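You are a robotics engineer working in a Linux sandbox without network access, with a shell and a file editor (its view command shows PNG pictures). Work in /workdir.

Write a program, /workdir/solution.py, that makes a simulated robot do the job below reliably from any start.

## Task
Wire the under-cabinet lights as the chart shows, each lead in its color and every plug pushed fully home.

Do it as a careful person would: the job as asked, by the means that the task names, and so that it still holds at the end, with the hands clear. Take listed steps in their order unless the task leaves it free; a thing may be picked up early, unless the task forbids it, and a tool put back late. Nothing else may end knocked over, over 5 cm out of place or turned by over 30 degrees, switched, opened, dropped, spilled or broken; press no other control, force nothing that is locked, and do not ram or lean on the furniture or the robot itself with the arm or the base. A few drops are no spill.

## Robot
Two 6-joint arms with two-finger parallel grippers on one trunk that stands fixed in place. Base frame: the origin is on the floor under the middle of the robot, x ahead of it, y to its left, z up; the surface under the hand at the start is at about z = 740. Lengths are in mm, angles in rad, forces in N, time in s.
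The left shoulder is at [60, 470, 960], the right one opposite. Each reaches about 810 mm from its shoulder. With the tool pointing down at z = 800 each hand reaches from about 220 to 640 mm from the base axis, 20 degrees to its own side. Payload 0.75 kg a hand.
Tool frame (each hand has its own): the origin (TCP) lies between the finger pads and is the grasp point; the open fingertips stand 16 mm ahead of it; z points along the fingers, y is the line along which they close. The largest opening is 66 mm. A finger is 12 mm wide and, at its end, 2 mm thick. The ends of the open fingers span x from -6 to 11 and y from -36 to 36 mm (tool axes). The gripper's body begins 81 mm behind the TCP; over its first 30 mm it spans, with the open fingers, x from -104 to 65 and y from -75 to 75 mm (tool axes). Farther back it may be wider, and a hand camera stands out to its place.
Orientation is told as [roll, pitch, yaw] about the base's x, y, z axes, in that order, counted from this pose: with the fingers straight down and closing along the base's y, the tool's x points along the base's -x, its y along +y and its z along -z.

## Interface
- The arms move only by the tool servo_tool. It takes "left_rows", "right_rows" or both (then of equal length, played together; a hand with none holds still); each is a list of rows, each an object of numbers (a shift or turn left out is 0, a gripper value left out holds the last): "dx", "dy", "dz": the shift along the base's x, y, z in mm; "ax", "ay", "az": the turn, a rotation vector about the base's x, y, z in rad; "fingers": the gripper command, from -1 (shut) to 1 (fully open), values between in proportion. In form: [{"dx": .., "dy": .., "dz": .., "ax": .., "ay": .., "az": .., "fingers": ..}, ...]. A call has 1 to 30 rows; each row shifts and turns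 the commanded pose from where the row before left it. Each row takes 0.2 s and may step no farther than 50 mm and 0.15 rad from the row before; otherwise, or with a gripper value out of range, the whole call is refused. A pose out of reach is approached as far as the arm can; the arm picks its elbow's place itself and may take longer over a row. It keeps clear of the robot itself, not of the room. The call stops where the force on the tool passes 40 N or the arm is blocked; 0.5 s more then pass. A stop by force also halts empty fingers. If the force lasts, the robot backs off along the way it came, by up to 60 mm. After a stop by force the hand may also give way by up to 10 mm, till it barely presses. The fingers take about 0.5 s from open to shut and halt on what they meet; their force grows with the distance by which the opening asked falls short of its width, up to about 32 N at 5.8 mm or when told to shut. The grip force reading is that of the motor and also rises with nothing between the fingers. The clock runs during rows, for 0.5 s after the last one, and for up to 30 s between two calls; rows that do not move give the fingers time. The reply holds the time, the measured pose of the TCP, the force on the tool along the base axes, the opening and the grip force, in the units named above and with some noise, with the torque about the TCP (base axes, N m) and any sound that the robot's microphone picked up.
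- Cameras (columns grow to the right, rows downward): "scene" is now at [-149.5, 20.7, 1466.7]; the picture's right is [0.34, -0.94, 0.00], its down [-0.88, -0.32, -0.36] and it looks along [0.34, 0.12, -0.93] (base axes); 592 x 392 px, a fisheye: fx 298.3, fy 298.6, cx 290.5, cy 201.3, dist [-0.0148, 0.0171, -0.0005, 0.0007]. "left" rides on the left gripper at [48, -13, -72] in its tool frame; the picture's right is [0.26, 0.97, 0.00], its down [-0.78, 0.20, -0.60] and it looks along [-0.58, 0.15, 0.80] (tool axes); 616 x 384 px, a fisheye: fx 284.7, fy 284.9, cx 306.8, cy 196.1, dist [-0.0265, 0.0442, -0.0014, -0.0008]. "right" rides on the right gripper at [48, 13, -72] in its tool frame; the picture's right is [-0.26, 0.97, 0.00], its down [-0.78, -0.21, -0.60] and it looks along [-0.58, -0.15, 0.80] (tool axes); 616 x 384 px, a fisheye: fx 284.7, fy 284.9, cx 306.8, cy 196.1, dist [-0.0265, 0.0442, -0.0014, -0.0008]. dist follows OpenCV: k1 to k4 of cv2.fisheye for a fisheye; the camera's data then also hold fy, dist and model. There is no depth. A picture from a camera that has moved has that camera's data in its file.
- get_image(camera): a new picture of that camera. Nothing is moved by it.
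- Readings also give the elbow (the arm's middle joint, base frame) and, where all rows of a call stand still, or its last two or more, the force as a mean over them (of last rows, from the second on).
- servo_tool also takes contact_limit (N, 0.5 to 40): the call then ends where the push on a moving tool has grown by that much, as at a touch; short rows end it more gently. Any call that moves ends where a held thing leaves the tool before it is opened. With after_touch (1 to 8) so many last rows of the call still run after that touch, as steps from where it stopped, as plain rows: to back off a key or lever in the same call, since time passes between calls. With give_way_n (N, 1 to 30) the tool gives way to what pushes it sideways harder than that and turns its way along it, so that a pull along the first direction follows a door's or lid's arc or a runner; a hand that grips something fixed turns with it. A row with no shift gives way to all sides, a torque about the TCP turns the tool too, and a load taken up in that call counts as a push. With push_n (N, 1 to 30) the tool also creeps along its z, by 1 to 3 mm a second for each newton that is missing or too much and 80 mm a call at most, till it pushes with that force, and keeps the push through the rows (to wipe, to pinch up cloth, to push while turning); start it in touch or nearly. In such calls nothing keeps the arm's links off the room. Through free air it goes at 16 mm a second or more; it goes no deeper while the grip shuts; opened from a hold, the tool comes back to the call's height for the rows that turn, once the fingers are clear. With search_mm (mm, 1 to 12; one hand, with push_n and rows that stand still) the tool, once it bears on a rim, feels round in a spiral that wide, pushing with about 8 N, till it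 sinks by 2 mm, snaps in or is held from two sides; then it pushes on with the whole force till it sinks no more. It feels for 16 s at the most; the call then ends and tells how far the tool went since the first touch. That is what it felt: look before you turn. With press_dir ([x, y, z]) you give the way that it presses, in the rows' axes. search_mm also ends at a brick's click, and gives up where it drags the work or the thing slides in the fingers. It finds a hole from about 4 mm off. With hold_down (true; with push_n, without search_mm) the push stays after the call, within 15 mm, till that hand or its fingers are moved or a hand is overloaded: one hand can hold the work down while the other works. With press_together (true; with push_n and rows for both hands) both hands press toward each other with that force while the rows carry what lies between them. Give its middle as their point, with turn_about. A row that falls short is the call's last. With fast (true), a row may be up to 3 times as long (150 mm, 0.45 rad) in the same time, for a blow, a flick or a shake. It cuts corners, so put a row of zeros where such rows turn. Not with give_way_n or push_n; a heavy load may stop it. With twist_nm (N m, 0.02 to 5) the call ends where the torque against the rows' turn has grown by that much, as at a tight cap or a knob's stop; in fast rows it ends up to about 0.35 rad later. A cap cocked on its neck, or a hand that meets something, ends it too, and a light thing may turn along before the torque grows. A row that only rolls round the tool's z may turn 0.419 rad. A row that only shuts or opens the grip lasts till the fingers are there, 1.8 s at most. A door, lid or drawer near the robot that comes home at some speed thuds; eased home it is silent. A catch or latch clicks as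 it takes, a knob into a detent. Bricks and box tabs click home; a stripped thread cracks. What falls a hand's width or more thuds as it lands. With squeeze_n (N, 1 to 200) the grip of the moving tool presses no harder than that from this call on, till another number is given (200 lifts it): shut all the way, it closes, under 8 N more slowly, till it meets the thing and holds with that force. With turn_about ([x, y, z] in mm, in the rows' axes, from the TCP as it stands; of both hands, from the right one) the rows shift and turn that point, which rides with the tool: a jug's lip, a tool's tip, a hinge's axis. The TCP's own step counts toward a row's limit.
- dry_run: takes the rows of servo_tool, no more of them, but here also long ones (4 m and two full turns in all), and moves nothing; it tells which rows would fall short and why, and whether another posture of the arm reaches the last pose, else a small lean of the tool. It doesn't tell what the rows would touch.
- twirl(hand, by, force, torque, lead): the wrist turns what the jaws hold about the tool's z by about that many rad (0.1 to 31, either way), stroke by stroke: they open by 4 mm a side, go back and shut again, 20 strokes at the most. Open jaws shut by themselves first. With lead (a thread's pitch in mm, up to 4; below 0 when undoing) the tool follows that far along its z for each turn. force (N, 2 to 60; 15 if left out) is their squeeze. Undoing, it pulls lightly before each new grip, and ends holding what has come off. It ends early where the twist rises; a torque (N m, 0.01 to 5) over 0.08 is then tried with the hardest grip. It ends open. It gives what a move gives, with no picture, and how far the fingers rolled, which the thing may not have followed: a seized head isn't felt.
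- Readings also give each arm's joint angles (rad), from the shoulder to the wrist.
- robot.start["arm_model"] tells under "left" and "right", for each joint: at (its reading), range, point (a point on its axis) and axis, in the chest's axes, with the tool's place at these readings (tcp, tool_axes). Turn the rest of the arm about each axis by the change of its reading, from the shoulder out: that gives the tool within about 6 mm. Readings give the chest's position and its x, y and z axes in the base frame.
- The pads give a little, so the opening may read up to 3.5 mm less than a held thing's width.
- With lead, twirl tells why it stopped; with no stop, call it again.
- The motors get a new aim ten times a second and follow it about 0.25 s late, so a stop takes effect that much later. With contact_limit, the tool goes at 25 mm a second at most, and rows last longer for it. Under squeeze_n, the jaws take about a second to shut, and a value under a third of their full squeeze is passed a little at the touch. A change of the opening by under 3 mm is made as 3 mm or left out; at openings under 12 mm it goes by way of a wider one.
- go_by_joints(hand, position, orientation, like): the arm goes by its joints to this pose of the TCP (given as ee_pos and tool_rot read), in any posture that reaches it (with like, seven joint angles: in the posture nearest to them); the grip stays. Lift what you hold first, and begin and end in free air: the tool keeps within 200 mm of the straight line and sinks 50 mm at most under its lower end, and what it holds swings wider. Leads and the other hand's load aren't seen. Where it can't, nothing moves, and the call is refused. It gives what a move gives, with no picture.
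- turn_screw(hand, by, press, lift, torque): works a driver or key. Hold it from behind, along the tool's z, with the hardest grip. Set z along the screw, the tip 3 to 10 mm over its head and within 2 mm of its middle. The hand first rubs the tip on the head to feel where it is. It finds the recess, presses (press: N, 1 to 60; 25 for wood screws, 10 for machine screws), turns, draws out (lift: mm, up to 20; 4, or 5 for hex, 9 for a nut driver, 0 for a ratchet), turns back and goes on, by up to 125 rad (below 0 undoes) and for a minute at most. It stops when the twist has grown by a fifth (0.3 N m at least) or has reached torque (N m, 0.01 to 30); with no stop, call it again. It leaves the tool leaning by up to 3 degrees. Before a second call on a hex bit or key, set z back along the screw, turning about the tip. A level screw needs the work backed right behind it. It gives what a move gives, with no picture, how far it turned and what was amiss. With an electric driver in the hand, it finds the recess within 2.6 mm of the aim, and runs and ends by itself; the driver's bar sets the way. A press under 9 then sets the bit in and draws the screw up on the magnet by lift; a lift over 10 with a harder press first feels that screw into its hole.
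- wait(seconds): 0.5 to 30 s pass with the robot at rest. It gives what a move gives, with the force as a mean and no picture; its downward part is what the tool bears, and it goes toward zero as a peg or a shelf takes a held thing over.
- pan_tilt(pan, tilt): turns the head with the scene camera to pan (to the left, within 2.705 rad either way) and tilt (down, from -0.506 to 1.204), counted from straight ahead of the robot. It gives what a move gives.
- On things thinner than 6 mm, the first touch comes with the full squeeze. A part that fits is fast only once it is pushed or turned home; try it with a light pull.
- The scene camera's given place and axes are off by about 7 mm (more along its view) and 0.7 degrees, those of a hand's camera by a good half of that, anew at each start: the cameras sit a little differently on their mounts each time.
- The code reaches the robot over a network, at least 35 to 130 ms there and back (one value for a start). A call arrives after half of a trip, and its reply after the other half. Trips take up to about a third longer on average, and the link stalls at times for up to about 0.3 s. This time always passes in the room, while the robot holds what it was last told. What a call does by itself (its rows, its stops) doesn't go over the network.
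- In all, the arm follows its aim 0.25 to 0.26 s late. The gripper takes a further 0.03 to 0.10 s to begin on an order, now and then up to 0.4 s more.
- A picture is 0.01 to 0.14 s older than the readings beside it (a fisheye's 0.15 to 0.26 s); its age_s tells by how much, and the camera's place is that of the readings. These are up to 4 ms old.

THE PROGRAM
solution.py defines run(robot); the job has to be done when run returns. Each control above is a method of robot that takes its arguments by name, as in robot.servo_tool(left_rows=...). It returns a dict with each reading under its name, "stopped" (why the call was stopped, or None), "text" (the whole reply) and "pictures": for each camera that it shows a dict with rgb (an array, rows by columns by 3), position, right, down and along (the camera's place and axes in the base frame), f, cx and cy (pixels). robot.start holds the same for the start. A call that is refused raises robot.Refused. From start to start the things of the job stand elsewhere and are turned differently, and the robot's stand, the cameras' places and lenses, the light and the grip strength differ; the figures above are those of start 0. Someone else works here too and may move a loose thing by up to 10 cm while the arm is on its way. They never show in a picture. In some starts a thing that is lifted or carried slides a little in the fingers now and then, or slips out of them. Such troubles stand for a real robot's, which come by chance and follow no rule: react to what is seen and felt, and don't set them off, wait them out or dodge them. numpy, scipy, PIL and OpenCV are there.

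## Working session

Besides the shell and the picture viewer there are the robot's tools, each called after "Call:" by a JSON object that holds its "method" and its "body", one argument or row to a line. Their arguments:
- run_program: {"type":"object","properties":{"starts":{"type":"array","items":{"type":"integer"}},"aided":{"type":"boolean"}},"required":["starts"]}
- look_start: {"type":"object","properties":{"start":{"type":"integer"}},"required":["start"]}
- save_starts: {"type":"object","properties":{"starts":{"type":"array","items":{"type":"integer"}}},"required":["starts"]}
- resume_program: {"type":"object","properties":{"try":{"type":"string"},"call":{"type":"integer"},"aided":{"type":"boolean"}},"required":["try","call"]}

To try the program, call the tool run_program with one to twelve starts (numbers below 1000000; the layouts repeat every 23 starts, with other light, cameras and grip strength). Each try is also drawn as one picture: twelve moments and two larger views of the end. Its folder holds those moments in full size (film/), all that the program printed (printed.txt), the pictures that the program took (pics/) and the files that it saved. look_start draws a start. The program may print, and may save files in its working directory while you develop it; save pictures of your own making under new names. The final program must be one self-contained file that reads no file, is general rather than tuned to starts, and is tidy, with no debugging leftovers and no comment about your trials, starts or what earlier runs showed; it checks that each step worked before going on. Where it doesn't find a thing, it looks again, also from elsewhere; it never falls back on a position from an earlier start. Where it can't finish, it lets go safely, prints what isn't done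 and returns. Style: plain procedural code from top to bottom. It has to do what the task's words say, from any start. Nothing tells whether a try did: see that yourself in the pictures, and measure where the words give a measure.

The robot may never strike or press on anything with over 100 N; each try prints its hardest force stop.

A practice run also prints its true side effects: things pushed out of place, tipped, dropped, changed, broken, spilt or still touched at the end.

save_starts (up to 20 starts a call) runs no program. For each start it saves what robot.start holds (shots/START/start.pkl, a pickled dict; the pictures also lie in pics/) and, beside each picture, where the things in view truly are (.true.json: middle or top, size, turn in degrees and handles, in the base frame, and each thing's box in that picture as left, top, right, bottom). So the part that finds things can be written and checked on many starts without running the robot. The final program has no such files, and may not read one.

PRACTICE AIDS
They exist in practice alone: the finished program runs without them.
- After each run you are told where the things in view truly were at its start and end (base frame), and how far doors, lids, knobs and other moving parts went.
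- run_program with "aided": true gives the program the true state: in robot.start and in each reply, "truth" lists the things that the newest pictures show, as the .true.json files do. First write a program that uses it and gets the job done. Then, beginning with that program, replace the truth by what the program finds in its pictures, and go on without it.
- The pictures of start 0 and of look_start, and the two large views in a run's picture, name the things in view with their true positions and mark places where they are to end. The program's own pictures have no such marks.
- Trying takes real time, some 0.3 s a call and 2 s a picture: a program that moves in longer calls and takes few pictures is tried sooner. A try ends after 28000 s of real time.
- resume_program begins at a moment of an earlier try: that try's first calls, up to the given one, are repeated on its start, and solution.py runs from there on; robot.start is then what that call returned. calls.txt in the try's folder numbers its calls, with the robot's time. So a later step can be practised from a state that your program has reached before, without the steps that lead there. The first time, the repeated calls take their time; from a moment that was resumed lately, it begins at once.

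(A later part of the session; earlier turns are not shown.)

```bash
cd /workdir && cat src/70_act.py src/80_main.py dbg.py build.sh
```

```text
# ---------------------------------------------------------------- taking a plug and pushing it home

def opening(width):
    return width / 33 - 1


def park(rig, hand):
    tool, goal = true_tool(rig, hand), parked(rig, hand)
    if off_by(rig, hand, goal) > 30:
        move(rig, hand, shifted(tool, [min(0, -60 - tool[0, 3]), 0, max(0, 100 - tool[2, 3])]), goal, step=40, fingers=1.0)


def survey(rig, shift=0.0):
    """Pictures of the whole bench from above; each hand begins in the middle, where it sees most of the rail."""
    pictures, middle = [], rig["base"][1, 3]
    x = max(255 + rig["base"][0, 3], -255) + abs(shift) / 2
    for hand, last in (("left", BENCH_LEFT - 80), ("right", BENCH_RIGHT + 70)):
        park(rig, "right" if hand == "left" else "left")
        first = middle + 45 * SIDE[hand]
        for y in np.linspace(first, last, int(abs(last - first) / 150) + 2) + shift:
            move(rig, hand, posed([x, y, 160], 0, 0, -0.2) @ frame([0, 0, 0], TOOL_DOWN), step=40, fingers=1.0)
            picture = look(rig, hand)
            if rig[hand]["located"] and rig[hand]["mount"] is not None:
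                pictures.append(bench_view(picture))
    return pictures


def sight_plug(rig, hand, colour, plug, spread):
    """Looks at a plug that should lie about there: its pose, or None."""
    picture = look(rig, hand)
    view = inverse(picture["camera"])
    state, _, found, share = search(picture, PLUGS[colour], lambda state: view @ plug @ offset(state), np.zeros(6),
                                    np.diag(spread) ** 2, picture["free"], 22, 3)
    trace("sight", hand, rig, plug @ offset(state), state, found, share, colour)
    return plug @ offset(state) if found > 22 and share > 0.5 else None


def sight_held(rig, hand, colour, held):
    """The pose of the plug in the fingers: as before unless the picture shows that it has slid; None if it is lost."""
    picture, view = look(rig, hand, held), inverse(rig[hand]["mount"])
    mask = without(picture, picture["inside"], view, gripper_solids(rig["reply"][hand + "_width"]), 1)
    model = FROM_BEHIND[colour]

    def place(state):
        return view @ held @ offset(state)
    still = fit(picture, model, place, np.zeros(6), np.diag([0.3, 0.3, 0.3, 0.01, 0.006, 0.01]) ** 2, mask, reaches=(3, 2, 1.5))
    slid = search(picture, model, place, np.zeros(6), np.diag([4, 0.4, 3, 0.01, 0.12, 0.01]) ** 2, mask, 25, 4)
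    trace("held", hand, rig, held, (still, slid), colour)
    if not holding(rig, hand):
        return None
    if slid[3] < max(0.5, still[3] + 0.15):
        return held
    return held @ offset(slid[0])


def holding(rig, hand):
    return 10 < rig["reply"][hand + "_width"] < 14.5


def levelled(plug):
    """The plug's pose without its roll: the fingers square it up as they shut."""
    return posed(plug[:3, 3], np.arctan2(plug[1, 0], plug[0, 0]), 0, np.arcsin(plug[2, 0]))


def shut_on(rig, hand, plug, tool):
    """Brings the open fingers down round a plug and shuts them. Returns the plug's pose in the tool's frame."""
    settle(rig, hand, tool @ frame([0, 0, -16]), 2.5, 2, step=8)
    for _ in range(3):
        if move(rig, hand, tool, step=5, learn=0) or off_by(rig, hand, tool) < 2.2:
            break
        rig[hand]["aim"] = shifted(rig[hand]["aim"], 0.6 * difference(true_tool(rig, hand), tool)[:3].clip(-4, 4))
    trace("down", hand, rig, difference(tool, true_tool(rig, hand)))
    held = inverse(true_tool(rig, hand)) @ plug
    set_fingers(rig, hand, 0)
    trace("shut", hand, rig, rig["reply"][hand + "_width"])
    return frame(held[:3, 3] * [1, 0, 1], squared(np.c_[held[:3, 0] * [1, 0, 1], [0, 1, 0], held[:3, 2] * [1, 0, 1]]))


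def take(rig, colour, plug, way, things):
    """Grips a plug on the bench and lifts it. Returns its pose in the tool's frame, or None if that fails."""
    _, hand, pitch, along, width = way
    park(rig, "right" if hand == "left" else "left")
    for height, spread in ((52, [4, 4, 2, 0.08, 0.05, 0.08]), (21, [1.5, 1.5, 1.5, 0.08, 0.05, 0.04])):
        over = levelled(plug) @ grip(pitch, along) @ frame([0, 0, -height])
        ways = [shifted(over, UP * 40), over] if height > 30 else [over]
        if move(rig, hand, *ways, fingers=opening(44 if height > 30 else width)):
            return None
        seen = sight_plug(rig, hand, colour, plug, spread)
        if seen is None and height > 30:
            return None
        plug = plug if seen is None else seen
    held = shut_on(rig, hand, levelled(plug), levelled(plug) @ grip(pitch, along))
    if along > -BODY and not holding(rig, hand):
        let_go(rig, hand, width)
        return None
    # A cord that lies over the plug's nose is shed by drawing the plug back from under it.
    tool, (x, y, _) = true_tool(rig, hand), apply(inverse(plug), things[:, :3]).T
    back = np.max(np.where((x > along) & (x < PIN_TIP + 2) & (np.abs(y) < 10), PIN_TIP + 12 - x, 0)) * -plug[:3, 0]
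    trace("back", hand, rig, np.linalg.norm(back))
    move(rig, hand, shifted(tool, back + UP * 3), shifted(tool, back + UP * 35), step=10)
    return held


def let_go(rig, hand, width):
    set_fingers(rig, hand, width)
    move(rig, hand, true_tool(rig, hand) @ frame([0, 0, -45]), step=12, learn=1.0)


def carry(rig, hand, goal):
    """Takes what is held over the things on the bench and down to the goal; False if something holds it back."""
    tool = true_tool(rig, hand)
    return not move(rig, hand, shifted(tool, UP * max(0, 30 - tool[2, 3])), shifted(goal, UP * max(0, 35 - goal[2, 3])), goal, step=20)


def lay_down(rig, hand, spot, held):
    goal = shifted(spot, UP * 2) @ inverse(held)
    if not carry(rig, hand, shifted(goal, UP * 15)):
        goal = shifted(true_tool(rig, hand), UP * (goal - true_tool(rig, hand))[2, 3])
    move(rig, hand, goal, step=5, learn=0)
    let_go(rig, hand, WIDE)


def pin_place(rig, hand, end, held):
    """Where the held plug's pin ends, from the mouth of the socket."""
    return apply(inverse(socket_frame(end)) @ true_tool(rig, hand) @ held, [PIN_TIP, 0, 0])


def push_home(rig, hand, end, roll, held):
    """Pushes the plug straight ahead, ever harder, till it snaps in. Returns False where its pin stands beside the hole."""
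    rig["heard"], stops, entered = "", 0, True
    for force in (5, 10, 14, 18, 22, 26, 30):
        depth = np.clip(pin_place(rig, hand, end, held)[0] + 1.5 - force / 20, 1.5, PIN_TIP - BODY)
        stops += bool(press(rig, hand, home_pose(end, roll, -depth) @ inverse(held), np.array([force, 0, 0]), held[:3, 3]))
        pin = pin_place(rig, hand, end, held)
        trace("push", hand, rig, force, pin, rig["reply"][hand + "_contact_force"])
        entered = "snap" in rig["heard"] or (np.linalg.norm(pin[1:]) < 2.5 and (force < 10 or pin[0] > 2.3))
        if "snap" in rig["heard"] or not entered or not holding(rig, hand) or stops == 3:
            break
    ease_off(rig, hand)
    trace("eased", hand, rig, pin_place(rig, hand, end, held))
    return entered


def plug_in(rig, hand, colour, end, roll, held):
    """Lines the held plug up with a socket and pushes it in; False if its pin does not get into the hole."""
    if not carry(rig, hand, home_pose(end, roll, 26) @ inverse(held)):
        return False
    for attempt, aside in enumerate(([0, 0], [0, 0], [0, -1.3], [0, 1.3])):
        for gap in (26, 12):
            if (attempt or gap < 20) and move(rig, hand, home_pose(end, roll, gap) @ inverse(held), step=8):
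                return False
            held = sight_held(rig, hand, colour, held)
            if held is None or strain(rig, hand, home_pose(end, roll) @ inverse(held), 14, end) == np.inf:
                return False
        aimed = held @ frame([0, *aside])
        for gap in (8, 3.5) * 4:
            move(rig, hand, home_pose(end, roll, gap) @ inverse(aimed), step=8)
            if gap < 5 and np.linalg.norm(pin_place(rig, hand, end, aimed)[1:]) < 0.9:
                break
        trace("aimed", hand, rig, pin_place(rig, hand, end, aimed))
        move(rig, hand, home_pose(end, roll, -2) @ inverse(aimed), step=8, learn=0)
        if push_home(rig, hand, end, roll, aimed):
            return True
    return False


def depth_at(rig, hand, colour, end, roll):
    """How far the plug that the hand's camera sees in a socket stands out of its place; None if it sees none."""
    picture = look(rig, hand)
    view, (right, left, shade, _) = inverse(picture["camera"]), DEVICES[end[0]]
    mask = picture["free"]
    if colour == "black" and sum(shade) < 200:
        mask = without(picture, mask, view, [corners((0, DEVICE_DEPTH), (right, left), (DEVICE_BOTTOM, DEVICE_TOP))], 2)
    results = [fit(picture, FROM_BEHIND[colour], lambda state: view @ home_pose(end, roll) @ offset(state), np.r_[-out, np.zeros(5)],
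                   np.diag([1.0, 0.7, 0.5, 0.15, 0.02, 0.02]) ** 2, mask, reaches=(4, 3, 2, 1.5)) for out in (0, 4.5)]
    state, _, found, share = results[int(results[1][3] > results[0][3] + 0.05)]
    trace("socket", hand, rig, end, *[(r[0][:3], round(r[2]), round(r[3], 2)) for r in results])
    return -state[0] if found > 8 and share > 0.5 else None


def check(rig, colour, end):
    """Looks whether a plug is home, and pushes it on if it is only partly in. One that is gone counts as loose again."""
    roll = np.arcsin(rig["plugged"][end][2, 1])
    _, hand, pitch = min((strain(rig, hand, home_pose(end, roll) @ grip(pitch), NARROW, end) + ((pitch - 0.35) / 0.15) ** 2, hand, pitch)
                         for hand in SIDE for pitch in PITCHES)
    park(rig, "right" if hand == "left" else "left")
    there = False
    for view in ([-8, 0, -55], [-20, 8, -70], [5, -8, -60], [-8, 0, -50]):
        tool, goal = true_tool(rig, hand), home_pose(end, roll) @ grip(pitch) @ frame(view)
        move(rig, hand, shifted(tool, UP * max(0, 60 - tool[2, 3])), shifted(goal, UP * 10), goal, fingers=1.0)
        out = depth_at(rig, hand, colour, end, roll)
        there = there or out is not None
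        if out is not None and out < 2.4:
            return True
        if out is not None:
            plug = home_pose(end, roll) @ frame([-out, 0, 0])
            move(rig, hand, plug @ grip(pitch) @ frame([0, 0, -25]), fingers=opening(NARROW + 3))
            look(rig, hand)
            held = shut_on(rig, hand, plug, plug @ grip(pitch))
            if holding(rig, hand):
                push_home(rig, hand, end, roll, held)
            let_go(rig, hand, NARROW)
    if not there:
        del rig["plugged"][end]
    return False


def transfer(rig, lead, plug, end, things, aside):
    """Brings one plug to its socket. Where it is hard to get at, or aside is set, it is moved to a free place instead."""
    colour, way, spot = lead["colour"], plan_insertion(rig, plug, end, things), None
    if way[0] > 9 or aside:
        relay = plan_relay(rig, plug, end, things, None if lead["socket"] is None else lead["ends"][0][:3, 3])
        if relay[0] + 3 < way[0] or (aside and relay[0] < 20):
            _, way, spot = relay
    trace("plan", "p", rig, end, plug[:3, 3], way, spot)
    held = None if way[0] == np.inf else take(rig, colour, plug, way, things)
    if held is None:
        return
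    hand = way[1]
    if spot is None:
        seen = sight_held(rig, hand, colour, held)
        cost, roll = (np.inf, 0) if seen is None else best_roll(rig, hand, end, seen)
        if cost < np.inf and plug_in(rig, hand, colour, end, roll, seen):
            snapped = "snap" in rig["heard"]
            let_go(rig, hand, NARROW)
            rig["plugged"][end] = home_pose(end, roll)
            mate = lead["ends"][0 if lead["ends"][1] is plug else 1]
            rig["mates"][end] = (mate[:3, 3], min(0.25, lead["margin"]))
            if not snapped:
                check(rig, colour, end)
            trace("done", hand, rig, end, end in rig["plugged"])
            return
        trace("done", hand, rig, end, False)
        if not holding(rig, hand):
            let_go(rig, hand, WIDE)
            return
        move(rig, hand, shifted(true_tool(rig, hand), [-12, 0, 0]), learn=0)
    lay_down(rig, hand, plug if spot is None else spot, held)


# ---------------------------------------------------------------- the job

def middle_of(connection):
    return (socket_frame(connection[1])[:3, 3] + socket_frame(connection[2])[:3, 3]) / 2


def lead_for(rig, connection, leads):
    """The lead that is already plugged in at one end of this connection or, with none, the loose one that lies best for it."""
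    if any(end in rig["plugged"] for end in connection[1:]):
        return next((lead for lead in leads if lead["socket"] in connection[1:]), None)
    leads = [lead for lead in leads if lead["colour"] == connection[0] and lead["socket"] is None]
    untouched = [other for other in CHART if other[0] == connection[0] and not any(end in rig["plugged"] for end in other[1:])]

    def way(pair):
        return np.sum(((pair[1]["ends"][0][:3, 3] + pair[1]["ends"][1][:3, 3]) / 2 - middle_of(pair[0])) ** 2)
    orders = [dict(zip(chosen, leads)) for chosen in itertools.permutations(untouched, min(len(leads), len(untouched))) if connection in chosen]
    return min(orders, key=lambda order: sum(map(way, order.items())), default={}).get(connection)


def first_plug(rig, connection, lead, leads, cords):
    """The plug of a loose lead to take first, and its socket: the cord should not come to lie over the other plug."""
    plugs = sorted(lead["ends"], key=lambda plug: plug[1, 3])
    ends = sorted(connection[1:], key=lambda end: socket_frame(end)[1, 3])

    def cost(side):
        apart = (socket_frame(ends[side])[1, 3] - plugs[1 - side][1, 3]) * (2 * side - 1)
        effort = plan_insertion(rig, plugs[side], ends[side], things_around(plugs[side], leads, cords))[0]
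        return (max(0, 70 - apart) / 25) ** 2 + (max(0, apart - 170) / 60) ** 2 + min(12, effort) / 4
    side = min((0, 1), key=cost)
    return plugs[side], ends[side]


def wire(rig, connection):
    """Plugs a lead in at both ends. The bench is looked over anew before each plug is taken."""
    doubts = 0
    for _ in range(8):
        empty = [end for end in connection[1:] if end not in rig["plugged"]]
        if not empty:
            return
        leads, cords = read_bench(rig, survey(rig, (0, 30, -30)[doubts % 3]))
        lead = lead_for(rig, connection, leads)
        unsure = lead is None or (len(empty) == 1 and lead["margin"] < 0.12)
        doubts = doubts + 1 if unsure else 0
        if lead is None or doubts == 1:
            continue
        plug, end = first_plug(rig, connection, lead, leads, cords) if len(empty) == 2 else (lead["ends"][1], empty[0])
        transfer(rig, lead, plug, end, things_around(plug, leads, cords), aside=doubts in (2, 3))


def find_rail(rig):
    for pan, tilt in ((0, 0.85), (0.2, 0.95), (-0.2, 0.75)):
        rig["robot"].pan_tilt(pan=pan, tilt=tilt)
        rig["robot"].wait(seconds=0.5)
        rail = rail_in_scene(prepared(rig["robot"].get_image(camera="scene")["pictures"]["scene"]))
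        if rail is not None:
            return rail
    return None


def run(robot):
    rig = {"robot": robot, "reply": robot.start, "heard": "", "base": np.eye(4), "plugged": {}, "mates": {}}
    for hand in ("right", "left"):
        rig[hand] = new_arm(robot.start, hand)
        move(rig, hand, parked(rig, hand), step=40, learn=1.0, fingers=1.0)
        rig[hand]["rest"] = rig[hand]["joints"]
    rail = find_rail(rig)
    if rail is None:
        print("Not done: the rail with the devices was not found.")
        return
    rig["base"] = inverse(rail)

    # The splitter is filled from the robot's middle outward, since a hand leans outward to reach the middle.
    def from_middle(connection):
        return min(abs((rail @ socket_frame(end))[1, 3]) + 1000 * (end[0] != "splitter") for end in connection[1:])
    ends = sorted(((end, colour) for colour, *pair in CHART for end in pair), key=lambda item: socket_frame(item[0])[1, 3])
    for _ in range(1):
        for connection in sorted(CHART, key=from_middle):
            wire(rig, connection)
        missing = [" ".join(end) for end, colour in ends if end not in rig["plugged"] or not check(rig, colour, end)]
        if not missing:
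            break
    for hand in SIDE:
        park(rig, hand)
    print("Not done: no plug is home in " + ", ".join(missing) if missing else "All five leads are plugged in.")


import pickle, copy, time, traceback
LOG = []
np.set_printoptions(precision=1, suppress=True, linewidth=200)
class Spy:
    def __init__(s, robot): s.r = robot; s.start = robot.start; s.Refused = robot.Refused; s.n = 0; SPY.append(s)
    def __getattr__(s, name):
        def call(**k):
            r = getattr(s.r, name)(**k); s.n += 1
            LOG.append(('call', s.n, name, k, {a: b for a, b in r.items() if a not in ('pictures',)}))
            if r.get('stopped'): print('  STOP', s.n, r['stopped'])
            if r.get('heard'): print('  HEARD', s.n, r['heard'])
            return r
        return call
SPY = []
def state(rig): return {h: copy.deepcopy(rig[h]) for h in SIDE if h in rig} | {'base': rig['base'], 'plugged': dict(rig['plugged'])}
def deg(pose): return np.degrees([np.arctan2(pose[1, 0], pose[0, 0]), np.arctan2(pose[2, 1], pose[2, 2]), np.arcsin(pose[2, 0])])
def trace(kind, hand, rig, *a):
    n = SPY[0].n
    if kind == 'look':
        p, found, share, error = a
        d = difference(true_tool(rig, hand, error), true_tool(rig, hand))
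        print('    look', n, hand[0], true_tool(rig, hand, error)[:3, 3], '%.0f %.2f' % (found, share), 'jump', d[:3], np.degrees(d[3:]), '' if p['located'] else 'NOT')
        LOG.append(('look', n, hand, state(rig), error, p['located'], found, share, rig['reply'][hand + '_width'])); return
    if kind == 'move':
        d = difference(a[0], true_tool(rig, hand))
        if np.linalg.norm(d[:3]) > 9: print('    move', n, hand[0], a[0][:3, 3], 'MISS', d[:3], np.degrees(d[3:]), rig[hand]['joints'])
        LOG.append(('move', n, hand, d, a[1], a[2], rig[hand]['joints'], rig[hand]['friction'])); return
    if kind == 'bench':
        print('bench', n, *['%s %s %s %s %.2f m%.2f|' % (l['colour'][0], l['socket'], l['ends'][0][:2, 3].round(), l['ends'][1][:2, 3].round(), l['score'], l['margin']) for l in a[0]])
    elif kind == 'sight': print('  sight', n, a[0][:3, 3], deg(a[0]), 'd', a[1][:3], '%.0f %.2f' % a[2:4])
    elif kind == 'held': print('  held', n, a[0][:3, 3], 'pitch %.1f' % np.degrees(np.arcsin(a[0][2, 0])), *['| %s %s %.0f %.2f' % (r[0][:3], np.degrees(r[0][3:]), r[2], r[3]) for r in a[1]], rig['reply'][hand + '_width'])
    else: print(' ', kind, n, hand[0], *a)
    LOG.append((kind, n, hand) + a)
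plain_run = run
def run(robot):
    t = time.time(); c = time.process_time()
    try: plain_run(Spy(robot))
    except Exception: traceback.print_exc(); print(traceback.format_exc())
    start = {k: v for k, v in robot.start.items() if k != 'pictures'}
    pickle.dump((start, LOG), open('log.pkl', 'wb'))
    print('real %.0f cpu %.0f' % (time.time() - t, time.process_time() - c), '\n' * 3000)
#!/bin/bash
# dev build with tracing; "./build.sh final" strips trace lines
cd /workdir
if [ "$1" = final ]; then cat src/*.py | grep -v '^ *trace(' > solution.py; else cat src/*.py dbg.py > solution.py; fi
python3 -c "import solution" && wc -l solution.py
```

```bash
cd /workdir && cp -r src src_bak_0230 && sed -i 's/if slid\[3\] < max(0.5, still\[3\] + 0.15):/if slid[3] < max(0.5, still[3] + 0.22):/' src/70_act.py && ./build.sh && cat sm.py
```

```text
1244 solution.py
"""sm.py RUN...: one line a transfer"""
import sys,pickle,glob,numpy as np
np.set_printoptions(precision=1,suppress=True,linewidth=250)
for run in sorted(sum([glob.glob(f'runs/{a}*') for a in sys.argv[1:]],[])):
    S,LOG=pickle.load(open(run+'/log.pkl','rb'));print('==',run,open(run+'/printed.txt').read().strip().split('\n')[-2:]);line='';last={}
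    for e in LOG:
        k=e[0]
        if k=='call':
            last=e[4]
            if e[4].get('stopped'): line+='!' if 'force' in e[4]['stopped'] else '!(%d %s)'%(e[1],e[4]['stopped'][:70])
            if e[4].get('heard'): line+='*' if e[4]['heard']=='snap' else '<%d %s>'%(e[1],e[4]['heard'])
        elif k=='bench': line+='\n%d L%d'%(e[1],len(e[3])+len(e[4]))+''.join(' m%.2f'%l['margin'] for l in e[3] if l['socket'] and l['margin']<.4)
        elif k=='plan':
            w=e[5];line+=' %s%s %s '%(e[3][0][:2],e[3][1],e[4][:2].round())+('NOWAY' if len(w)<2 else '%s c%.0f p%.0f'%(w[1][0],w[0],np.degrees(w[2]))+(' a%d'%w[3] if w[3] else '')+(' n' if w[4]<28 else ''))+('' if e[6] is None else ' RELAY%s'%e[6][:2,3])
        elif k=='back' and e[3]>0: line+=' back%.0f'%e[3]
        elif k=='sight' and (e[5]<25 or e[6]<.6): line+=' sight(%d %.0f %.2f)'%(e[1],e[5],e[6])
        elif k=='held':
            a,r=e[4]
            if r[3]>=max(.5,a[3]+.15): line+=' SLID(%d %s %.0f %.2f>%.2f)'%(e[1],r[0][:3],np.degrees(r[0][4]),r[3],a[3])
            elif a[3]<.4: line+=' held(%d %.2f)'%(e[1],a[3])
        elif k=='down' and np.linalg.norm(e[3][:3])>2.5: line+=' down%s'%e[3][:3]
        elif k=='shut' and abs(e[3]-12.8)>.4: line+=' shut%.1f'%e[3]
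        elif k=='aimed': line+=' |'
        elif k=='push': line+=' %.1f'%(e[4][0])
        elif k=='eased': line+=' e%s'%e[3] if e[3][0]<8 else ''
        elif k=='done': line+=' OK' if e[4] else ' FAIL'
        elif k=='socket':
            r=e[4] if e[5][2]<=e[4][2]+.05 else e[5]
            if r[0][0]<-1.5 or r[2]<.6 or r[1]<12: line+=' [%s%s %.1f %d %.2f]'%(e[3][0][:2],e[3][1],r[0][0],r[1],r[2])
        elif k=='look' and not e[5] and e[6]>40: line+=' NOT(%d)'%e[1]
    print(line[1:])
```

Call:
{"method": "run_program", "body": {
  "starts": [0,1,2,3]
}}

```text
start 0: the program ran to its end; ended at 686 s after 637 calls; force stops 1, the hardest at 40 N; side effects: none; picture: runs/015_start0/film.png
truly, at the start (base frame, mm): black lead middle [235.0, 291.0, 743.0]; black plug middle [299.0, 387.0, 747.0], turned -57.0 degrees; black plug middle [343.0, 308.0, 747.0], turned -57.0 degrees; black lead middle [288.0, 206.0, 743.0]; black plug middle [403.0, 229.0, 747.0], turned -100.0 degrees; black plug middle [373.0, 143.0, 747.0], turned -100.0 degrees; white lead middle [273.0, 70.0, 743.0]; white plug middle [380.0, 92.0, 747.0], turned -99.0 degrees; white plug middle [368.0, 16.0, 747.0], turned -99.0 degrees; white lead middle [261.0, -27.0, 743.0]; white plug middle [375.0, -40.0, 747.0], turned -118.0 degrees; white plug middle [322.0, -113.0, 747.0], turned -118.0 degrees; white lead middle [295.0, -276.0, 743.0]; white plug middle [399.0, -227.0, 747.0], turned -88.0 degrees; white plug middle [398.0, -317.0, 747.0], turned -88.0 degrees; wiring chart middle [714.0, 58.0, 873.0], turned -88.0 degrees
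truly, at the end (base frame, mm): black lead middle [374.0, 287.0, 756.0]; black plug middle [476.0, 335.0, 772.0], turned -90.0 degrees; black plug middle [476.0, 245.0, 772.0], turned -90.0 degrees; black lead middle [383.0, 114.0, 758.0]; black plug middle [476.0, 205.0, 772.0], turned -90.0 degrees; white lead middle [378.0, 48.0, 756.0]; white plug middle [475.0, 115.0, 772.0], turned -89.0 degrees; white lead middle [378.0, -117.0, 756.0]; white lead middle [384.0, -185.0, 759.0]; drawer runner middle [325.0, 770.0, 688.0], turned -75.0 degrees; drawer runner middle [295.0, 757.0, 662.0], turned -75.0 degrees; drawer runner middle [343.0, 766.0, 662.0], turned -75.0 degrees; drawer runner middle [375.0, 778.0, 688.0], turned -75.0 degrees

start 1: the program ran to its end; ended at 608 s after 551 calls; force stops 0; side effects: none; picture: runs/015_start1/film.png
truly, at the start (base frame, mm): black lead middle [324.0, 355.0, 743.0]; black plug middle [424.0, 413.0, 747.0], turned -82.0 degrees; black plug middle [429.0, 323.0, 747.0], turned -82.0 degrees; black lead middle [260.0, 193.0, 743.0]; black plug middle [348.0, 270.0, 747.0], turned -70.0 degrees; black plug middle [365.0, 180.0, 747.0], turned -70.0 degrees; white lead middle [314.0, 16.0, 743.0]; white plug middle [379.0, 108.0, 747.0], turned -58.0 degrees; white plug middle [423.0, 30.0, 747.0], turned -58.0 degrees; white lead middle [294.0, -96.0, 744.0]; white plug middle [387.0, -23.0, 747.0], turned -74.0 degrees; white plug middle [396.0, -115.0, 747.0], turned -70.0 degrees; white lead middle [318.0, -178.0, 744.0]; white plug middle [433.0, -173.0, 747.0], turned -106.0 degrees; white plug middle [396.0, -254.0, 747.0], turned -111.0 degrees
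truly, at the end (base frame, mm): black lead middle [374.0, 337.0, 756.0]; black plug middle [476.0, 385.0, 772.0], turned -90.0 degrees; black plug middle [476.0, 295.0, 772.0], turned -90.0 degrees; black lead middle [383.0, 164.0, 759.0]; black plug middle [475.0, 255.0, 772.0], turned -90.0 degrees; black plug middle [476.0, 76.0, 772.0], turned -90.0 degrees; white lead middle [378.0, 98.0, 756.0]; white plug middle [475.0, 165.0, 772.0], turned -90.0 degrees; white lead middle [395.0, -55.0, 758.0]; white lead middle [387.0, -138.0, 759.0]

start 2: the program ran to its end; ended at 768 s after 731 calls; force stops 6, the hardest at 40 N; side effects: none; picture: runs/015_start2/film.png
truly, at the start (base frame, mm): black lead middle [253.0, 366.0, 738.0]; black plug middle [366.0, 341.0, 747.0], turned -126.0 degrees; black plug middle [308.0, 272.0, 747.0], turned -126.0 degrees; black lead middle [285.0, 194.0, 743.0]; black plug middle [401.0, 181.0, 747.0], turned -118.0 degrees; black plug middle [347.0, 108.0, 747.0], turned -118.0 degrees; white lead middle [286.0, 1.0, 743.0]; white plug middle [398.0, -9.0, 747.0], turned -118.0 degrees; white plug middle [352.0, -87.0, 747.0], turned -118.0 degrees; white lead middle [305.0, -107.0, 743.0]; white plug middle [419.0, -91.0, 747.0], turned -104.0 degrees; white plug middle [387.0, -176.0, 747.0], turned -104.0 degrees; white lead middle [316.0, -273.0, 743.0]; white plug middle [418.0, -222.0, 747.0], turned -86.0 degrees; white plug middle [419.0, -312.0, 747.0], turned -86.0 degrees
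truly, at the end (base frame, mm): black lead middle [374.0, 239.0, 758.0]; black plug middle [475.0, 285.0, 773.0], turned -91.0 degrees; black plug middle [476.0, 195.0, 772.0], turned -90.0 degrees; black lead middle [384.0, 64.0, 756.0]; black plug middle [476.0, 155.0, 772.0], turned -90.0 degrees; white lead middle [386.0, -236.0, 760.0]; white plug middle [476.0, -335.0, 772.0], turned -90.0 degrees; white lead middle [380.0, -19.0, 758.0]; white plug middle [474.0, 64.0, 772.0], turned -87.0 degrees; white lead middle [376.0, -168.0, 755.0]; drawer runner middle [324.0, 720.0, 688.0], turned -75.0 degrees; drawer runner middle [295.0, 707.0, 662.0], turned -75.0 degrees; drawer runner middle [375.0, 728.0, 688.0], turned -75.0 degrees; drawer runner middle [343.0, 716.0, 662.0], turned -75.0 degrees; drawer runner middle [392.0, 725.0, 662.0], turned -75.0 degrees; drawer runner middle [423.0, 747.0, 688.0], turned -75.0 degrees

start 3: the program ran to its end; ended at 681 s after 598 calls; force stops 5, the hardest at 40 N; side effects: none; picture: runs/015_start3/film.png
truly, at the start (base frame, mm): black lead middle [359.0, 469.0, 743.0]; black plug middle [474.0, 457.0, 747.0], turned -119.0 degrees; black plug middle [424.0, 381.0, 747.0], turned -119.0 degrees; black lead middle [393.0, 262.0, 743.0]; black plug middle [488.0, 330.0, 747.0], turned -76.0 degrees; black plug middle [496.0, 240.0, 747.0], turned -76.0 degrees; white lead middle [330.0, 15.0, 744.0]; white plug middle [421.0, 82.0, 747.0], turned -77.0 degrees; white plug middle [437.0, -7.0, 747.0], turned -77.0 degrees; white lead middle [339.0, 51.0, 743.0]; white plug middle [429.0, 123.0, 747.0], turned -73.0 degrees; white plug middle [444.0, 34.0, 747.0], turned -74.0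 degrees; white lead middle [328.0, -183.0, 743.0]; white plug middle [427.0, -124.0, 747.0], turned -82.0 degrees; white plug middle [434.0, -214.0, 747.0], turned -82.0 degrees
truly, at the end (base frame, mm): black lead middle [424.0, 387.0, 757.0]; black plug middle [525.0, 435.0, 772.0], turned -90.0 degrees; black plug middle [525.0, 345.0, 772.0], turned -90.0 degrees; black lead middle [433.0, 213.0, 757.0]; black plug middle [525.0, 305.0, 772.0], turned -90.0 degrees; white lead middle [427.0, -14.0, 756.0]; white lead middle [429.0, 145.0, 754.0]; white plug middle [525.0, 215.0, 771.0], turned -90.0 degrees; white lead middle [435.0, -86.0, 755.0]
```

```bash
cd /workdir && python3 sm.py 015
```

```text
== runs/015_start0 ['All five leads are plugged in.', 'real 796 cpu 57']
27 L5 li1 [-110.  111.] l c0 p20 | 4.1 5.7* 9.3 OK
85 L5 sp1 [-116.   32.] r c1 p20 | 0.6 2.0 e[ 2.1 -0.4 -0.6] | 2.6 4.0 5.3* 9.1 OK
148 L5 diOUT [-87. 248.] l c0 p20 | 4.3 7.0 9.2* 11.4 OK
199 L5 spIN [-117.  162.] l c0 p20 | 2.5 e[ 2.4 -1.8  3.9] SLID(235 [-1.2  0.3 -0.4] -0 0.64>0.47) | 3.6 5.9 6.4 6.8 7.7* 11.6 OK
269 L5 li2 [-167.  -93.] r c0 p20 | 3.0 4.7 5.6* 8.5 OK
320 L5 sp2 [-107.  -24.] r c0 p20 | 3.1 4.2 6.7!* 8.8 OK
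372 L5 li3 [ -92. -301.] r c1 p14 | 4.2* 9.1 OK
421 L5 sp3 [ -91. -210.] r c0 p20 | 3.1 5.2* 9.5 OK NOT(478)
478 L5 diIN [-146.  324.] l c0 p20 SLID(496 [-0.6  0.3  1.6] -0 0.64>0.48) | 1.1 e[ 1.  -0.4  2.7] | 1.5 1.7 e[1.5 0.2 0.6] SLID(530 [-0.4  0.3  1.4] -1 0.62>0.45) | 2.1 4.7 e[ 4.8  0.4 -2.9] SLID(539 [-0.2  0.4  1.6] -0 0.69>0.47) | 5.2 9.0* 10.8 OK
573 L5 drOUT [-185.  402.] l c0 p20 sight(577 24 0.62) sight(580 23 0.60) | 3.9 8.1* 9.9 OK
== runs/015_start1 ['All five leads are plugged in.', 'real 691 cpu 58']
27 L5 li2 [ -93. -148.] r c0 p20 | 2.5 4.2 5.8* 9.6 OK
78 L5 sp2 [-102.  -57.] r c2 p20 a3 | 2.0 4.3 5.0 5.8* 9.4 OK
130 L5 li1 [-111.   74.] l c0 p20 | 3.1 5.4* 8.8 OK
180 L5 sp1 [-63.   2.] l c0 p20 | 2.1 4.8 5.8* 9.2 OK
231 L5 li3 [ -93. -285.] r c0 p20 | 2.5 4.9 7.7* 10.7 OK
282 L5 sp3 [ -54. -198.] r c1 p20 a3 | 3.0 4.4 6.0 7.6* 10.6 OK
334 L5 diOUT [-141.  236.] l c0 p20 | 3.0 5.2 6.6 8.3* 10.6 OK
388 L5 spIN [-116.  143.] l c1 p20 a-5 back12 SLID(404 [-0.4  0.2 -1.4] 4 0.60>0.41) SLID(407 [-0.6  0.1 -1.2] 5 0.55>0.40) | 3.6 6.4* 10.7 OK
438 L5 diIN [-60. 290.] l c0 p20 | 2.4 4.5 7.2* 10.2 OK
489 L5 drOUT [-66. 380.] l c1 p14 | 3.4 5.6 8.4* 11.1 OK
== runs/015_start2 ['All five leads are plugged in.', 'real 959 cpu 68']
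24 L5 spIN [-142.  178.] l c1 p20 held(43 0.39) | 1.6 e[ 1.4 -1.2  2.9] held(57 0.39) held(60 0.39) | 4.3 5.4 6.2 8.5* 10.9 OK
90 L5 diOUT [-83. 242.] l c0 p20 SLID(107 [-0.6  0.3  4.9] -3 0.66>0.39) SLID(110 [ 0.4  0.2 -3.5] 5 0.72>0.40) | 3.7 6.2 8.2* 10.4 OK
145 L4 li1 [-71. -22.] r c3 p26 | 0.2 e[0.1 2.9 2.5] | 2.8 4.9!* 8.4 OK
207 L4 sp1 [-98. -99.] r c0 p20 | 1.4 3.5 5.0 6.5* 9.1 OK
262 L4 sp2 [ -72. -154.] r c0 p20 | 2.5 5.3 6.9* 10.3 OK
310 L4 li2 [ -68. -239.] r c0 p20 | 2.3 3.9 5.5* 9.7 OK
358 L4
378 L4
398 L5 li3 [-113.   18.] r c36 p20 back34! FAIL
436 L5 li3 [-116.   23.] r c0 p20 | 1.2 2.1 e[ 2.   0.5 -0.2] | 1.6 3.5 5.1* 8.4 OK
506 L5 sp3 [-104.  -12.] r c12 p8 a-20 n RELAY[-90. -80.] NOT(509) NOT(509) NOT(512) NOT(512) back37
540 L5 sp3 [-92. -78.] r c0 p20 | 3.3 4.5 6.3 8.5* 10.3 OK
595 L5 diIN [-181.  344.] l c2 p14 | 4.0 6.7* 10.5 OK
642 L5 drOUT [-127.  417.] l c0 p20 | 3.3 5.1 5.7 6.4! 6.5 7.2! 7.5 e[ 7.4  0.  -0.7] [drOUT -3.5 23 0.80] 6.1 6.3 6.3 6.5 6.9! 7.0!* 10.6 OK [spIN 0.3 14 0.56]
== runs/015_start3 ['All five leads are plugged in.', 'real 798 cpu 78']
23 L5 li3 [-106. -297.] r c0 p20 | 2.5 4.1 5.6 7.6!* 9.9 OK
77 L5 sp3 [-114. -206.] r c2 p26 | 3.2 5.8 8.7!* 10.1 OK
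130 L5 sp2 [-118.   -1.] l c0 p20 | 2.3 4.5! 6.0 6.3!* 9.1 OK
178 L5 m0.33 li2 [-102.  -90.] r c5 p20 a-40 RELAY[ -90. -160.] shut1.3 back43
211 L5 li2 [ -91. -161.] r c0 p20 | 2.7 5.1 6.3* 9.5 OK
264 L5 li1 [-111.   39.] l c0 p20 | 4.1 6.5* 9.9 OK
310 L5 sp1 [-92. -45.] l c12 p20 a-40 n RELAY[-90.   0.] shut0.0 back61
343 L5 sp1 [-151.  -31.] l c0 p20 back11 | 3.3 5.6* 10.0 OK
389 L5 diOUT [-52. 247.] l c0 p20 | 3.1 4.2 6.2* 9.4 OK
436 L5 spIN [-44. 157.] l c13 p26 a-5 n sight(443 22 0.56) held(452 0.37) held(455 0.36) | 4.0 5.7 7.5* 10.8 OK NOT(480) NOT(480)
483 L5 diIN [-114.  302.] l c1 p14 | 2.7 4.7 5.8! 6.3* 9.9 OK NOT(522) NOT(522)
537 L5 drOUT [-63. 373.] l c0 p14 | 3.5 5.8* 9.1 OK
```

View /workdir/runs/015_start2/film.png

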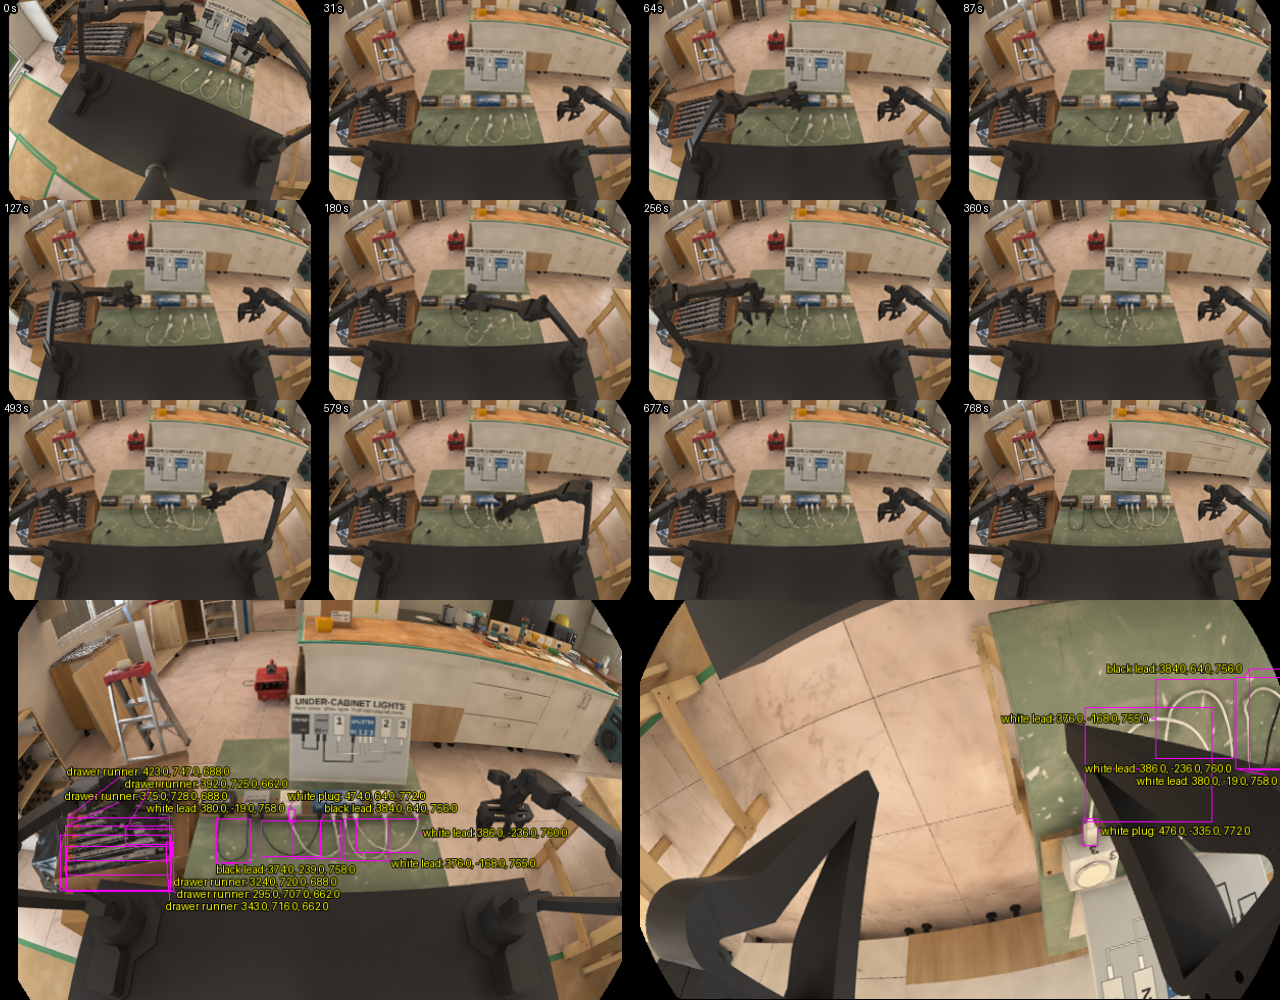

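```bash
cd /workdir && grep -n "socket" runs/015_start2/printed.txt | tail -12; grep -n -A28 "plan 145" runs/015_start2/printed.txt | cut -c1-220; cat vw.py
```

```text
415:  socket 679 l ('driver', 'OUT') (array([-1. ,  0.4, -0.1]), 18, np.float64(0.67)) (array([-3.5,  0.3,  0.1]), 23, np.float64(0.8))
431:  socket 698 l ('driver', 'OUT') (array([ 0.2,  0.4, -0. ]), 22, np.float64(0.82)) (array([-4.5,  0.2, -0. ]), 10, np.float64(0.32))
435:  socket 702 r ('light 3', '3') (array([-0.4,  0.4, -0. ]), 46, np.float64(0.96)) (array([-4.2,  0.4,  0.1]), 30, np.float64(0.63))
437:  socket 705 r ('light 2', '2') (array([-0.4,  0. , -0.1]), 45, np.float64(0.93)) (array([-4. ,  0.1,  0.1]), 30, np.float64(0.63))
439:  socket 708 r ('splitter', '3') (array([-0.1, -0.2, -0. ]), 28, np.float64(0.89)) (array([-3.9,  0. ,  0.2]), 31, np.float64(0.65))
441:  socket 711 r ('splitter', '2') (array([-0.1, -0. , -0. ]), 46, np.float64(0.95)) (array([-4. , -0. ,  0.1]), 30, np.float64(0.62))
443:  socket 714 r ('splitter', '1') (array([-1.2,  0.7, -0.2]), 44, np.float64(0.91)) (array([-4.4,  0.8,  0. ]), 34, np.float64(0.7))
447:  socket 718 l ('splitter', 'IN') (array([ 0.3,  0.5, -0. ]), 14, np.float64(0.56)) (array([-4.5,  0.2, -0. ]), 7, np.float64(0.26))
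449:  socket 721 l ('light 1', '1') (array([-1.1, -1. , -0.4]), 45, np.float64(0.94)) (array([-2.1, -1.1,  0.3]), 45, np.float64(0.93))
451:  socket 724 l ('dimmer', 'OUT') (array([ 0.1,  0.1, -0.1]), 28, np.float64(0.78)) (array([-4.6, -0.4, -0.1]), 11, np.float64(0.22))
453:  socket 727 l ('dimmer', 'IN') (array([ 0.1,  0.1, -0.1]), 27, np.float64(0.88)) (array([-4.6,  0.5, -0.1]), 20, np.float64(0.42))
455:  socket 730 l ('driver', 'OUT') (array([0.3, 0.8, 0. ]), 21, np.float64(0.83)) (array([-4.6,  0.7,  0. ]), 13, np.float64(0.42))
81:  plan 145 p ('light 1', '1') [-71.1 -21.6 -25. ] (np.float64(2.866609948012383), 'right', np.float64(0.4537856055185257), 0, 28.0) None
82-    move 146 r [-95.2 -15.4  35.2] MISS [-2.7  6.5  7.4] [ 0.8  0.2 -0.2] [ 1.1  0.7  1.5 -0.6  0.9  1.6]
83-    look 148 r [-91.4 -20.4  27.3] 134 0.84 jump [ 1.2  1.5 -0.3] [ 0.2 -0.1 -0.1] 
84-  sight 148 [-70.2 -22.2 -25. ] [-14.3   0.5   0.5] d [ 1.  -0.4 -0. ] 28 0.73
85-    look 151 r [-81.  -18.8   7.3] 108 0.91 jump [-0.2  0.5  0.1] [ 0.  -0.   0.1] 
86-  sight 151 [-70.3 -22.1 -25.2] [-14.2   0.4   0.2] d [-0.1  0.1 -0.2] 47 0.84
87-  down 153 r [ 0.3  0.3  0.7  0.   0.  -0. ]
88-  shut 154 r 13.0
89-  back 154 r 0.0
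90-    move 155 r [-71.9 -22.2  22.3] MISS [2.1 1.8 9.4] [ 0.7 -0.5  0.5] [ 1.   0.7  1.5 -0.6  0.8  1.6]
91-    look 157 r [-73.7 -23.7  13.6] 53 0.85 jump [ 0.4 -0.3 -0.3] [ 0.  -0.   0.1] 
92-  held 157 [ 3.5  0.  12.5] pitch 26.2 | [-0.1 -0.  -0.2] [ 0.2  0.1 -0.1] 22 0.90 | [-0.3  0.   0. ] [ 0.1  0.9 -0.2] 22 0.90 13.0
93-    look 160 r [-51.5 130.6  11.8] 193 0.92 jump [-1.9  1.4  0.1] [ 0.1  0.1 -0. ] 
94-  held 160 [ 3.5  0.  12.5] pitch 26.2 | [-0.1 -0.  -0.2] [ 0.1  0.1 -0.1] 22 0.90 | [-0.2 -0.  -0.1] [ 0.1  0.5 -0.2] 22 0.90 13.0
95-    look 163 r [-38.3 130.4  13.8] 223 0.92 jump [-0.3  0.3  0. ] [ 0.  0. -0.] 
96-  held 163 [ 3.5  0.  12.5] pitch 26.2 | [-0.1 -0.  -0.2] [ 0.1  0.1 -0.1] 21 0.87 | [-0.2 -0.  -0.2] [ 0.1  0.4 -0.1] 21 0.87 13.0
97-  aimed 169 r [-4.6 -0.7 -0.5]
98-  push 171 r 5 [0.2 2.8 2.5] [-19.0, -20.9, 4.5]
99-  eased 172 r [0.1 2.9 2.5]
100-    look 175 r [-49.9 127.9   7.7] 187 0.94 jump [ 0.1 -0.1  0.1] [ 0.  0. -0.] 
101-  held 175 [ 3.5  0.  12.5] pitch 26.2 | [-0.1 -0.  -0.2] [ 0.1  0.1 -0.1] 22 0.90 | [ 0.  -0.  -0.3] [ 0.1  0.3 -0.1] 22 0.90 13.0
102-    look 178 r [-37.8 129.7  20.4] 215 0.91 jump [-0.   0.1 -0.2] [-0. -0.  0.] 
103-  held 178 [ 3.5  0.  12.5] pitch 26.2 | [-0.1 -0.  -0.2] [ 0.1  0.1 -0.1] 21 0.87 | [-0.2  0.  -0.1] [ 0.1  0.7 -0.1] 21 0.87 13.0
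104-  aimed 180 r [-3.9 -0.1 -0.6]
105-  push 182 r 5 [ 2.8 -0.3 -0.2] [-18.3, -20.7, 5.1]
106-  push 183 r 10 [ 4.9 -0.3 -0.2] [-18.6, -12.2, 5.4]
107-  STOP 184 stopped in row 2 (right hand): the force on the tool passed its limit at 40 N (the readings are from after the stop); the commanded pose is now the measured one
108-  HEARD 184 snap
109-  push 184 r 14 [ 8.4 -0.2 -0.1] [11.7, 18.8, 1.0]
"""vw.py RUN scale cols N...: looks nearest to these calls"""
from dev import *
import sys
run=sys.argv[1];S,LOG=runlog(run);ims=[];L=[e[1] for e in LOG if e[0]=='look']
for n in map(int,sys.argv[4:]):
    n=min(L,key=lambda m:abs(m-n));p,rig=pic(run,LOG,n)
    im=cv2.rotate((255*(p['rgb'][:,:,::-1]/255.)**.7).astype(np.uint8),cv2.ROTATE_180).copy()
    cv2.putText(im,str(n),(5,20),0,.7,(0,255,255),2);ims.append(im)
mont(ims,int(sys.argv[3]),'v/a.png',float(sys.argv[2]))
```

```bash
cd /workdir && python3 vw.py 015_start2 1.3 2 721 714 724 207
```

```text
(no output)
```

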